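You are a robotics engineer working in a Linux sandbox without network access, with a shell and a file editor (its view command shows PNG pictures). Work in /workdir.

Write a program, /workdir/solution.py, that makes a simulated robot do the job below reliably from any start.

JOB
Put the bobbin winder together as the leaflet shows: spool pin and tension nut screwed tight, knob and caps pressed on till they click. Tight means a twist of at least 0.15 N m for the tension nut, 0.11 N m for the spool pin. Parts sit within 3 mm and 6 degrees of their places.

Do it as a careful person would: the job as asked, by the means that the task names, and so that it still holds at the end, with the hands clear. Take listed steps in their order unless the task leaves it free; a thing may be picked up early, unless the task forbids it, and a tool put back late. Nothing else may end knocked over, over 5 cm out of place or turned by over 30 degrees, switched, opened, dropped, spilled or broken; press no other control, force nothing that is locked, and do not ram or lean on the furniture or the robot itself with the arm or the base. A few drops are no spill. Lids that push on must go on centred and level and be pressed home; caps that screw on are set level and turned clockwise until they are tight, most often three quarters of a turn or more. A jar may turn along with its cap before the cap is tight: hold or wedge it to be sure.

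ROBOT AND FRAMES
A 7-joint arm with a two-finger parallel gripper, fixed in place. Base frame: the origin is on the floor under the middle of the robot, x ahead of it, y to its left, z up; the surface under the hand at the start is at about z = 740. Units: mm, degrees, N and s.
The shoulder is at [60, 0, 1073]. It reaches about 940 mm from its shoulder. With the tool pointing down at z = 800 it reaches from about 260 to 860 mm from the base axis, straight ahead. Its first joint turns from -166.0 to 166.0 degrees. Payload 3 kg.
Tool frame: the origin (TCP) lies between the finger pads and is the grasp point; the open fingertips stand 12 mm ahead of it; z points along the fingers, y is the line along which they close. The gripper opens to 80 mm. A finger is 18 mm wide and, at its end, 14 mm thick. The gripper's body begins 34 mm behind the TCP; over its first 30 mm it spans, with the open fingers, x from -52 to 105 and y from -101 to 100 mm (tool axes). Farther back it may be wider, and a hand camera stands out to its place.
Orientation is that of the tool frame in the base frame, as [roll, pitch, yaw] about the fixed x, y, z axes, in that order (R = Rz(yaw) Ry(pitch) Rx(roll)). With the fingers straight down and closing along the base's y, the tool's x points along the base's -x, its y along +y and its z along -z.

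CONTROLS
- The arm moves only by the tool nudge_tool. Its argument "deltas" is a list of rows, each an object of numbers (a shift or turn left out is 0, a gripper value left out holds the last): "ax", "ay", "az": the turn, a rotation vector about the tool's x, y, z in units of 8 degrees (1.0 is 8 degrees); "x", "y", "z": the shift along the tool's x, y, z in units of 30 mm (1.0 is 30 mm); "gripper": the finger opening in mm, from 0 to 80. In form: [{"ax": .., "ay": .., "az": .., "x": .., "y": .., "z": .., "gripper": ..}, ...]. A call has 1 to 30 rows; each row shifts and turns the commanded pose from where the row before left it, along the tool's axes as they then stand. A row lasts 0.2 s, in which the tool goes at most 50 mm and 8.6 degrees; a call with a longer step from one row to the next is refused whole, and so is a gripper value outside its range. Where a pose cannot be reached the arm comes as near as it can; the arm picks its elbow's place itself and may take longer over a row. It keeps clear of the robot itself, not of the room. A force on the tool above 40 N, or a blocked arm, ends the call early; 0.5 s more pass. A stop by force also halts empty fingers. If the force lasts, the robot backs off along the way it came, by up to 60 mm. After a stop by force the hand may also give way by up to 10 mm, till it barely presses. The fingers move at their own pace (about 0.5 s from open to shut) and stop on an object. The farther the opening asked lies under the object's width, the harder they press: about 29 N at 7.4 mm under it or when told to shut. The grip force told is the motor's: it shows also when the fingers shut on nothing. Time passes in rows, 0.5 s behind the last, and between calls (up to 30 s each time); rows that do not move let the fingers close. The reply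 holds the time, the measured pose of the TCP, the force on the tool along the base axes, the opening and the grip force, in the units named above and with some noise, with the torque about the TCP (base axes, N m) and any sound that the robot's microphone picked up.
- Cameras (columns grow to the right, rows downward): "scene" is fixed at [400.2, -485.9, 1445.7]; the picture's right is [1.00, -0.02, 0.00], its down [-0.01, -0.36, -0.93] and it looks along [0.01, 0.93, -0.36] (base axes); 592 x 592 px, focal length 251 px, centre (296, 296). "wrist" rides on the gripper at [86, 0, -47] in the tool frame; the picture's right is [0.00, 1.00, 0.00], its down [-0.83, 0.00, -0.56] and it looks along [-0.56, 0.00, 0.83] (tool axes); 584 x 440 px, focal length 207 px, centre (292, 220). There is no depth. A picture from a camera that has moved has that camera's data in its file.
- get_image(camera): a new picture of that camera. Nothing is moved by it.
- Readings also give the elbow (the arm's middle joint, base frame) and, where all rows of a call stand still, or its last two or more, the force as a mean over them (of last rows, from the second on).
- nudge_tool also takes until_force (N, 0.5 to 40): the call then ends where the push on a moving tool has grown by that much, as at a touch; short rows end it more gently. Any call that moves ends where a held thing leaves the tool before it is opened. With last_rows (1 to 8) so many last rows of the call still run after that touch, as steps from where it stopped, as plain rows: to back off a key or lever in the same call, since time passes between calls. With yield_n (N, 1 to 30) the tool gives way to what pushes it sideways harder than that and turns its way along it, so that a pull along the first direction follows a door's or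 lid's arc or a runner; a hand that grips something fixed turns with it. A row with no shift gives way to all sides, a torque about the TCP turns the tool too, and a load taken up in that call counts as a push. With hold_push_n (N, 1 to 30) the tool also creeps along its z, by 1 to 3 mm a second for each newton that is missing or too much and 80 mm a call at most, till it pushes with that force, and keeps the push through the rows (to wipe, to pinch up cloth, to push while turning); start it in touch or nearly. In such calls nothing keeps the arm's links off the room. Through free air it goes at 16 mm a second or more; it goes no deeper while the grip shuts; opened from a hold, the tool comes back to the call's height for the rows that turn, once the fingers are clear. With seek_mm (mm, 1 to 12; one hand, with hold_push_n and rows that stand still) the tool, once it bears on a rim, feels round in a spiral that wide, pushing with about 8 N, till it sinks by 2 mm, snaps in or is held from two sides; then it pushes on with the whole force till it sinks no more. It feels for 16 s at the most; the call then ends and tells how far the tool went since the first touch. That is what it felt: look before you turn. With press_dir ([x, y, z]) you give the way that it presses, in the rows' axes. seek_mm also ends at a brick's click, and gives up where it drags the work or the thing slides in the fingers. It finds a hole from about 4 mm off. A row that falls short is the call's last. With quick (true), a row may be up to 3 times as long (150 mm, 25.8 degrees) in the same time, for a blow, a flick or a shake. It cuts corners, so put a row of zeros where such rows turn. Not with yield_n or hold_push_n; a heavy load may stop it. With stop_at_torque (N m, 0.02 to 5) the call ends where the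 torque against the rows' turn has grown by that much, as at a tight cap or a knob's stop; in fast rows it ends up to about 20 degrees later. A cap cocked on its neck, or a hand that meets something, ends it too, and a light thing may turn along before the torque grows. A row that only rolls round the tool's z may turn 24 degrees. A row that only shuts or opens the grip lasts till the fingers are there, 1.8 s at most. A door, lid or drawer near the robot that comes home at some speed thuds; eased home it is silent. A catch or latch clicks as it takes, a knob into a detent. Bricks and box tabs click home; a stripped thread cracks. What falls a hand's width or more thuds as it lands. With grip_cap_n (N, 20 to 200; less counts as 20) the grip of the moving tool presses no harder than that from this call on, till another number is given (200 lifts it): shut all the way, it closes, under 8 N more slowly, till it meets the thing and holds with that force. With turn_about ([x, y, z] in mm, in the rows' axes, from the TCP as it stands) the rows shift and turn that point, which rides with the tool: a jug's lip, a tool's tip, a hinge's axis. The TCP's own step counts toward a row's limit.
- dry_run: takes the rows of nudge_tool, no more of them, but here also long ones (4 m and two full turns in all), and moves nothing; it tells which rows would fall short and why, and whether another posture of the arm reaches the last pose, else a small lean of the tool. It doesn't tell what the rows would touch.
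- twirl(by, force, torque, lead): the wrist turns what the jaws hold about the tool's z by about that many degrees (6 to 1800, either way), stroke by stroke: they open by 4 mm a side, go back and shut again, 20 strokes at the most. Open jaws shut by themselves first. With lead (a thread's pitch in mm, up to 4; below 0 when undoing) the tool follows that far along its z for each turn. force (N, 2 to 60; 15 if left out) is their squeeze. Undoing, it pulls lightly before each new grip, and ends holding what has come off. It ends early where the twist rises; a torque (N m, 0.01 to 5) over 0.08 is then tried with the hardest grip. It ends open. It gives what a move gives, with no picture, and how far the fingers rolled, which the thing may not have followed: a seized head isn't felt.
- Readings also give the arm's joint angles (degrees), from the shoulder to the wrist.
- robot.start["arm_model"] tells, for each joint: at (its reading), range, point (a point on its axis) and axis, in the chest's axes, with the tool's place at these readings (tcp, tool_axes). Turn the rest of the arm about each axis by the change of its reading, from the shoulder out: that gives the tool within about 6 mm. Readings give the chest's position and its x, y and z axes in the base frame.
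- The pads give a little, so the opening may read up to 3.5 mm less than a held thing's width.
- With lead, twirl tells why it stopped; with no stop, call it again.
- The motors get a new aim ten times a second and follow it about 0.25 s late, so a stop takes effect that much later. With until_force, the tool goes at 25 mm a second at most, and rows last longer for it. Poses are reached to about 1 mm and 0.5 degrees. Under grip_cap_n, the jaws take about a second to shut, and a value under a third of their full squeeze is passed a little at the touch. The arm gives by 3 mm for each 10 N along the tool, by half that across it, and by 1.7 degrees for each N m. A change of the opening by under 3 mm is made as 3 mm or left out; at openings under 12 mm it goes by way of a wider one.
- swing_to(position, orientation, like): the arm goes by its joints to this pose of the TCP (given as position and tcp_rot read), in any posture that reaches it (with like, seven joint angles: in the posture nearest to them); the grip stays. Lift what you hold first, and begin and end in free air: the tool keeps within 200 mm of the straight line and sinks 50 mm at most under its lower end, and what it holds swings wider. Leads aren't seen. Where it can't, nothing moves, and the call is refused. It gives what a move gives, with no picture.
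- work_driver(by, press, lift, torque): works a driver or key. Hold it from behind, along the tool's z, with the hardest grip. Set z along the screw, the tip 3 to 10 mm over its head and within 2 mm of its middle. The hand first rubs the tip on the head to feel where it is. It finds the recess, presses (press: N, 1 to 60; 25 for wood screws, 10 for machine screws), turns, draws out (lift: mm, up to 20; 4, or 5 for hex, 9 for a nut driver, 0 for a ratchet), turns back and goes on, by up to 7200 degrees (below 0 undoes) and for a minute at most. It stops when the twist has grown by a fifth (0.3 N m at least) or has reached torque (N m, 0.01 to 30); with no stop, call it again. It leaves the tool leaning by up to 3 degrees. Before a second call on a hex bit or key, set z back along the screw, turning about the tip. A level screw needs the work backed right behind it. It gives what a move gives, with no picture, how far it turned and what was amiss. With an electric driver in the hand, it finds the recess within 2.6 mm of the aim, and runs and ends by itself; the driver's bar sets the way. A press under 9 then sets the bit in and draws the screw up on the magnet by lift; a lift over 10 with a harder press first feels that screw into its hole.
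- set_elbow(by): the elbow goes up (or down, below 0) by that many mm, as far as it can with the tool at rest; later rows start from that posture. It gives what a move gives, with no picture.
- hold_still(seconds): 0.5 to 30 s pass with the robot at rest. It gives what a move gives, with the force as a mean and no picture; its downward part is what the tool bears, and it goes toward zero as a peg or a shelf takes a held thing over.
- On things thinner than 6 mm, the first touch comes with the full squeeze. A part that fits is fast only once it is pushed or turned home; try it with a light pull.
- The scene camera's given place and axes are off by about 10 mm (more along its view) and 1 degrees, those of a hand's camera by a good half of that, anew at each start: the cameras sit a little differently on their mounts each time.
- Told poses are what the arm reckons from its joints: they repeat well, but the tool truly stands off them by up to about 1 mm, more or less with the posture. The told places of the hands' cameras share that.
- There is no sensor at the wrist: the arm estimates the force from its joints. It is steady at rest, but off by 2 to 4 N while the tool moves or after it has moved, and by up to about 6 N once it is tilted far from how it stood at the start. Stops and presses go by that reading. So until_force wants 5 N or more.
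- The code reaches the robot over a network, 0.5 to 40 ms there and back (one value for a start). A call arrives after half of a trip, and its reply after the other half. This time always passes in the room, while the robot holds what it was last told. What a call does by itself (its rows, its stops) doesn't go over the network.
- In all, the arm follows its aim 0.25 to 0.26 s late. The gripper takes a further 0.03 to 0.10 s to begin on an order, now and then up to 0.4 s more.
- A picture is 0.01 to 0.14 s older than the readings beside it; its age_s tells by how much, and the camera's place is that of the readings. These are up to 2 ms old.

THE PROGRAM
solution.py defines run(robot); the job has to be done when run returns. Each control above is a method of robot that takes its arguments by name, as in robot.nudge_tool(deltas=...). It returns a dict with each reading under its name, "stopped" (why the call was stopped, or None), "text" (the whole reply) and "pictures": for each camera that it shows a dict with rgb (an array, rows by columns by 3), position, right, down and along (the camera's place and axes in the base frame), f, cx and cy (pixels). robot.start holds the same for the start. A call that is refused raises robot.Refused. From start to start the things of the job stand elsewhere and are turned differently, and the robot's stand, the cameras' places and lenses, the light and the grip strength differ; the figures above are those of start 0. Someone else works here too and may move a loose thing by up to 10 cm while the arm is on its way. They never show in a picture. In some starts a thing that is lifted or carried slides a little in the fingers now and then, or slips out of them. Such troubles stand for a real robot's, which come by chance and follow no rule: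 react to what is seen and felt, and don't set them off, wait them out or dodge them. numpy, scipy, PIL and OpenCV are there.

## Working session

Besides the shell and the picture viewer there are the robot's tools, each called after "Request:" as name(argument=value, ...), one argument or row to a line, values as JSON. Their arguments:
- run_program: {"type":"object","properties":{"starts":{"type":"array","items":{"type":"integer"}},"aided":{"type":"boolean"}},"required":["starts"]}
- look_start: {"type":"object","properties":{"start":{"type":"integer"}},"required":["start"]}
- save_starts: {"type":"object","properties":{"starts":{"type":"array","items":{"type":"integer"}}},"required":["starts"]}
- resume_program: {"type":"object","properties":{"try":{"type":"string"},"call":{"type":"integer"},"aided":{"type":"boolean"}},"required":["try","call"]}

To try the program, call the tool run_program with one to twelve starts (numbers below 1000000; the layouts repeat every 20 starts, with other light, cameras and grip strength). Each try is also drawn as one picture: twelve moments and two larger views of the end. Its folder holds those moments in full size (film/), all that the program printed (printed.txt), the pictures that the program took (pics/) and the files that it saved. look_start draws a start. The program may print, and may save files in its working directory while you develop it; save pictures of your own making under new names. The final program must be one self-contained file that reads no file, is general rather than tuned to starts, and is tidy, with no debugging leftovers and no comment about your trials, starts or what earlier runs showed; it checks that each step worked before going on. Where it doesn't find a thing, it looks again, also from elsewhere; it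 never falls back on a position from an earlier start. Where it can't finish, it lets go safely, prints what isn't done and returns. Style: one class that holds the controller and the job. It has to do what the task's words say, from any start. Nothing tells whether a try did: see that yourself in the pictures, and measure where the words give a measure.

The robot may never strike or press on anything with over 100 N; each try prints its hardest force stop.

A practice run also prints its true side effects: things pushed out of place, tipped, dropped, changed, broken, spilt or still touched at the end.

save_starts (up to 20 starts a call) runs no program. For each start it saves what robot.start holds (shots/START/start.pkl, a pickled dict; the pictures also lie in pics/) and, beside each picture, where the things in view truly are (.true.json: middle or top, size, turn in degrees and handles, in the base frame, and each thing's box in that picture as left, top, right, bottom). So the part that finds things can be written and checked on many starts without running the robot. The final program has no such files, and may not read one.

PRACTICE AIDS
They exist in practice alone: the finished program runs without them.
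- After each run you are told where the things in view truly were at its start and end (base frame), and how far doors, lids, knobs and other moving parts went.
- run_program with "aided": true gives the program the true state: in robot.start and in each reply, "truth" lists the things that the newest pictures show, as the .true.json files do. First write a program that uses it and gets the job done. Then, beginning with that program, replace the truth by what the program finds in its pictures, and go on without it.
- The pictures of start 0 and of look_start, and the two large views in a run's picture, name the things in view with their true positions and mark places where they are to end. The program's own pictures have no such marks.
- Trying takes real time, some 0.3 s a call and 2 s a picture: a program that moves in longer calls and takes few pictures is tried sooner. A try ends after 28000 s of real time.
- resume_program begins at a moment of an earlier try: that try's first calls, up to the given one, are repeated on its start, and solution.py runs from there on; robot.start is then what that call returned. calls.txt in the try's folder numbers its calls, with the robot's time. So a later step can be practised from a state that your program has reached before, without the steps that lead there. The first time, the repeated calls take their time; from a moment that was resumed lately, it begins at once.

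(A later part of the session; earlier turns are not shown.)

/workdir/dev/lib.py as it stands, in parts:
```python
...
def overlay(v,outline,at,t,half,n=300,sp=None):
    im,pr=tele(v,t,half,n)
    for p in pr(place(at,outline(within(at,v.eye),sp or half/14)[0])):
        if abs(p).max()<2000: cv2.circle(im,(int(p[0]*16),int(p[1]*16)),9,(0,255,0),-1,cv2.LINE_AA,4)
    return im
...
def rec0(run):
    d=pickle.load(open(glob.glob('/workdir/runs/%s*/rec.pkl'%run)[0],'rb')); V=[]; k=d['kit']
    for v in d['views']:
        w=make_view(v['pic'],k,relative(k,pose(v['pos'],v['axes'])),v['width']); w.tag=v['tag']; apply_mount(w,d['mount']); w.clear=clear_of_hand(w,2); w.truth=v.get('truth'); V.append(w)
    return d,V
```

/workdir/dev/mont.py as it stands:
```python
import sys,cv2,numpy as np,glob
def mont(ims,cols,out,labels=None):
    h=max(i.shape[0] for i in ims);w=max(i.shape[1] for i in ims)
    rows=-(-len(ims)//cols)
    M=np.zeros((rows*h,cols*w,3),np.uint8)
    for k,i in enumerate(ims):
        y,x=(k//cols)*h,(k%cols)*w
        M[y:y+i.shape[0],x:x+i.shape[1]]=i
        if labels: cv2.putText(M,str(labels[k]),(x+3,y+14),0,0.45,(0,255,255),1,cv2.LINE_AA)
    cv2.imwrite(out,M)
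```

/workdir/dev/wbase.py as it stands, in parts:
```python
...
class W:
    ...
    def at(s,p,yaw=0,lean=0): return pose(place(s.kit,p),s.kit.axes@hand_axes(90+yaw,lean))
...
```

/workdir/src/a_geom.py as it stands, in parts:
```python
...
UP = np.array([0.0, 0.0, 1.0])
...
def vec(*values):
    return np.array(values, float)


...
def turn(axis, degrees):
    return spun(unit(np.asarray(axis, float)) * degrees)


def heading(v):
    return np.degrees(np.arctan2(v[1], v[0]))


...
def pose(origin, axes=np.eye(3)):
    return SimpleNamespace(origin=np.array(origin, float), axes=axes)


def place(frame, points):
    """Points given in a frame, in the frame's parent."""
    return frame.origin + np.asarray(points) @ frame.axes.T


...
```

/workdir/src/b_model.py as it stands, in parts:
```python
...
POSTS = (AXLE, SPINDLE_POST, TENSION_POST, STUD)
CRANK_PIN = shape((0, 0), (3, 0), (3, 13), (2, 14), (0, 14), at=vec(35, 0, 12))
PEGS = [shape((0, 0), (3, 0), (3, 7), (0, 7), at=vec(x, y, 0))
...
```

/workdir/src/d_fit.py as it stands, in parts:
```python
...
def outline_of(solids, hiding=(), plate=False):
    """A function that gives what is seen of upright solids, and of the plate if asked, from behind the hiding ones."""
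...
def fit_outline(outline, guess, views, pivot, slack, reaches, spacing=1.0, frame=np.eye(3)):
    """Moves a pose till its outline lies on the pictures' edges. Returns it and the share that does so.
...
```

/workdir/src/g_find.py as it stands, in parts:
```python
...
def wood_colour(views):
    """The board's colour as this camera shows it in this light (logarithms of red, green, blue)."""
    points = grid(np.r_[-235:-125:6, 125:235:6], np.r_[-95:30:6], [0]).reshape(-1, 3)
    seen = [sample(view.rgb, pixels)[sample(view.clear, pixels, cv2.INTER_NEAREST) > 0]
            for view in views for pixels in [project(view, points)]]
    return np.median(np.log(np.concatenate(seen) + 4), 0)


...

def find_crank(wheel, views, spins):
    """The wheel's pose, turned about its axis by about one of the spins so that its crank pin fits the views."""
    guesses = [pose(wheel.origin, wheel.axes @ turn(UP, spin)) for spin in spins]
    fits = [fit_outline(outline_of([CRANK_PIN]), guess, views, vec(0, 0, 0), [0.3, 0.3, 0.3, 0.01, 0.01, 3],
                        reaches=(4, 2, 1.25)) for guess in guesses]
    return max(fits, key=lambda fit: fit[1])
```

View /workdir/v/a.png

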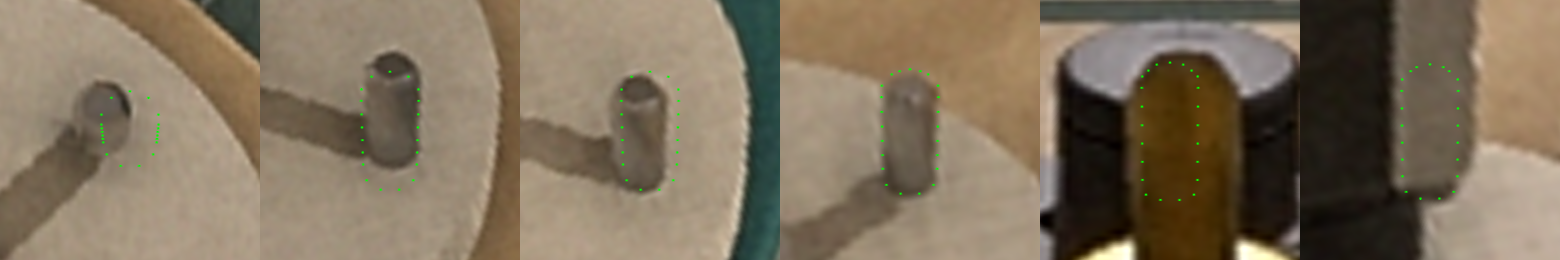

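```bash
cd /workdir && cat > dev/t7.py <<'E'
from lib import *
d,V=rec0('009'); wood=wood_colour(V[8:11]); k=d['kit']
ims=[]
for tags,p in((('pre drive wheel',),(189.79,85.16,-.5)),(('off drive wheel','pressed hub cap'),(60,0,23.8))):
    vs=[v for v in V if v.tag in tags]
    for a in(-6,-3,0,3,6):
        w,q=find_crank(pose(p),vs,[a]); print(a,heading(w.axes[:,0]),q,w.origin)
    w,q=find_crank(pose(p),vs,[0])
    ims+=[overlay(v,outline_of([CRANK_PIN]),w,place(w,(35,0,19)),10,400,1) for v in vs]
mont(ims,4,'v/a.png')
E
python3 dev/t7.py
```

```text
-6 -5.122169116357133 0.27263492809354584 [189.85  85.17  -0.5 ]
-3 -1.2248920563224208 0.2676869168538939 [189.68  85.19  -0.49]
0 -0.039506450956736966 0.27954187036745926 [189.72  85.16  -0.49]
3 1.578679363532362 0.3019662584093484 [189.77  85.14  -0.51]
6 3.872439166815784 0.2283513882218606 [189.8   85.13  -0.51]
-6 -4.9570115324236665 0.32931519101178064 [60.01  0.02 23.81]
-3 1.0283210969774037 0.6915894398804415 [59.9   0.06 23.79]
0 1.4395152346733897 0.6375475561415608 [59.91  0.02 23.78]
3 1.7425568002299174 0.6240534402684055 [59.92 -0.02 23.77]
6 2.0477093153459096 0.6076573915779591 [59.95 -0.07 23.77]
```

View /workdir/v/a.png

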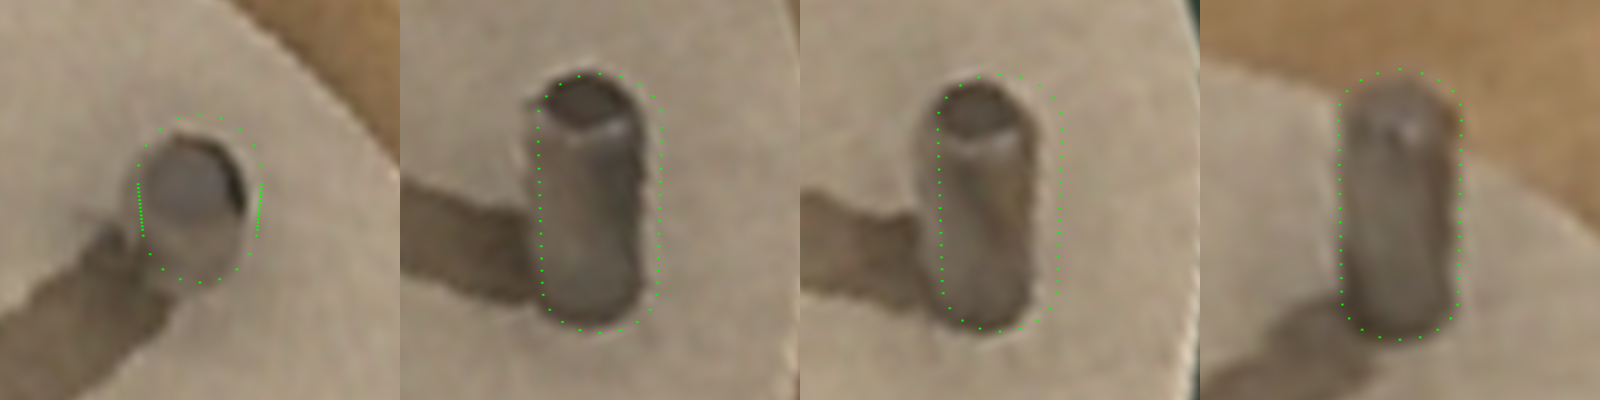

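```bash
cd /workdir && sed -i 's/at=vec(35, 0, 12)/at=vec(34, 0, 12)/' src/b_model.py && python3 - <<'E'
s=open('src/g_find.py').read()
old=s[s.index('def find_crank'):]
new='''def find_crank(wheel, views, spins, hiding=()):
    """The wheel's pose, turned about its axis by about one of the spins so that its crank pin fits the views."""
    outline, slack = outline_of([CRANK_PIN], hiding), (0.7, 0.3, 0.3, 0.01, 0.01, 8)
    guesses = [pose(wheel.origin, wheel.axes @ turn(UP, spin)) for spin in spins]
    fits = [fit_outline(outline, at, views, vec(0, 0, 0), slack, (6, 4, 2, 1.25), 0.6, at.axes) for at in guesses]
    return max(fits, key=lambda fit: fit[1])
'''
s=s.replace(old,new)
open('src/g_find.py','w').write(s)
E
python3 dev/t7.py
cat > dev/t8.py <<'E'
from lib import *
d,V=rec0('009'); k=d['kit']
vs=[v for v in V if v.tag in('pre hub cap','pre winder spindle','hover drive wheel','off drive wheel','pressed hub cap')]+V[8:11]
for i,p in enumerate(POSTS):
    use=vs if i else V[8:11]+[V[0]]
    print(fit_outline(outline_of([p]),pose((0,0,0)),use,p.at,[2,2,2,.01,.01,.01],(3,2,1.5,1.25),.6)[0].origin)
E
python3 dev/t8.py
```

```text
-6 0.12196450184107639 0.782842268682506 [189.83  85.17  -0.55]
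-3 0.1441147775248439 0.7754781171679497 [189.83  85.17  -0.55]
0 0.15939421824448954 0.7762866409627835 [189.83  85.16  -0.55]
3 0.17504116864192787 0.776315282583747 [189.84  85.16  -0.55]
6 0.19187187751754797 0.7826128941673581 [189.83  85.15  -0.55]
-6 0.22646417139580746 0.846714957038293 [59.92  0.02 23.83]
-3 0.25954215071391257 0.8468869910449595 [59.92  0.01 23.83]
0 0.297194307901649 0.8533240671496134 [59.92  0.   23.83]
3 0.3275563634923361 0.8469349775161292 [59.92 -0.01 23.83]
6 0.3682234570712273 0.8467745916867578 [59.92 -0.02 23.83]
[-0.07  0.01  0.09]
[-0.08 -0.   -0.2 ]
[-0.01  0.01  0.24]
[ 0.3  -0.14  0.37]
```

```bash
cd /workdir && cut -c1-200 runs/013_start45/log.txt; grep -h "twist\|too hard" runs/01[012]*/log.txt | cut -c1-330 | sort | uniq | head -8
```

```text
[172.0, -45.0]
  twirl t 634.9 [-79.64  18.98  70.48] F [2.2, -3.1, -1.7] T [0.43, 0.28, 0.02] w 12.8 0.0 the twist at the wrist rose to the torque asked for {'mean force': [2.24, -3.11, -1.75], 'stops so far': '1, 
[169.0, -45.0]
  grip 36.0 t 636.1 [-79.64  18.98  70.58] F [2.1, -3.1, -1.7] T [0.43, 0.29, 0.02] w 35.9 0.1 None {'mean force': [2.18, -3.12, -1.74], 'stops so far': '1, the hardest at 40 N'}
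  settle [-0.27  0.47 -0.16  0.01 -0.   -0.1 ] [-0.35  0.47 -0.09  0.01  0.1  -0.1 ] [ 0.38 -0.1   0.98  0.01 -0.   -0.1 ] [ 0.4  -0.32 -0.61  0.01 -0.   -0.1 ]
  at t 648.1 [-79.85  20.18  36.88] F [1.3, -2.5, 0.0] T [0.23, 0.29, 0.14] w 35.9 0.0 None {'stops so far': '1, the hardest at 40 N'}
  grip 0.0 t 649.2 [-79.64  20.11  36.68] F [1.1, -3.7, -0.2] T [0.19, 0.25, 0.09] w 21.1 26.0 None {'mean force': [1.03, -3.28, 0.06], 'stops so far': '1, the hardest at 40 N'}
[168.0, -45.0]
-113.8 [0.16, -0.07, 0.37] -0.12 [-0.2, -6.7, -0.9] 21.1 [166.0, -45.0] []
-118.2 [0.17, 0.0, 0.44] -0.19 [0.8, -7.3, 3.1] 21.1 [162.0, -45.0] []
-121.8 [0.04, -0.09, 0.29] -0.14 [-0.8, -8.3, 3.5] 21.1 [159.0, -45.0] []
-126.1 [-0.01, -0.04, 0.31] -0.2 [4.4, -10.4, 3.0] 21.1 [157.0, -45.0] []
-130.1 [0.1, 0.17, 0.12] -0.11 [4.8, -8.8, 2.9] 21.1 [154.0, -45.0] []
-134.0 [0.14, 0.08, 0.38] -0.23 [4.7, -9.5, 2.0] 20.9 [154.0, -45.0] []
-138.2 [0.15, 0.22, 0.08] -0.1 [5.4, -4.1, 0.1] 20.9 [154.0, -45.0] []
-141.6 [0.19, 0.06, 0.17] -0.06 [5.6, -1.2, -1.8] 20.9 [154.0, -45.0] []
-146.1 [0.05, 0.16, 0.15] -0.18 [3.4, 4.4, -1.8] 20.9 [154.0, -45.0] []
-150.0 [0.16, 0.04, 0.36] -0.21 [-3.0, 2.5, -0.6] 21.1 [154.0, -45.0] []
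-153.9 [-0.05, -0.01, 0.18] -0.13 [-3.8, 2.9, -0.7] 21.3 [154.0, -45.0] []
-158.6 [0.01, 0.11, 0.32] -0.29 [-6.7, -1.7, 1.3] 21.3 [154.0, -45.0] []
-161.9 [-0.06, 0.19, 0.16] -0.25 [-5.8, -3.0, 1.9] 21.3 [154.0, -45.0] []
-166.2 [0.04, 0.27, -0.13] -0.1 [-1.5, -6.2, 1.7] 21.3 [154.0, -45.0] []
-170.0 [-0.02, 0.35, -0.09] -0.19 [-0.8, -7.9, 1.7] 21.1 [154.0, -45.0] []
-174.2 [-0.03, 0.26, -0.07] -0.14 [1.0, -8.4, 0.1] 20.9 [154.0, -45.0] []
-177.9 [-0.1, 0.21, -0.07] -0.11 [3.4, -9.7, -1.1] 20.9 [154.0, -45.0] []
178.1 [0.02, 0.11, 0.07] -0.13 [6.2, -1.3, -1.9] 20.9 [154.0, -45.0] []
174.0 [0.19, 0.14, 0.04] -0.14 [4.8, 2.6, -0.5] 20.9 [155.0, -44.0] []
174.0 [0.19, 0.16, 0.05] -0.16 [5.1, 2.1, -0.6] 20.9 [155.0, -44.0] []
  grip 36.0 t 671.1 [-80.7   17.92  36.58] F [2.3, -2.7, -0.5] T [0.18, 0.16, -0.14] w 35.9 0.0 None {'mean force': [2.45, -2.54, -0.56], 'stops so far': '1, the hardest at 40 N'}
```

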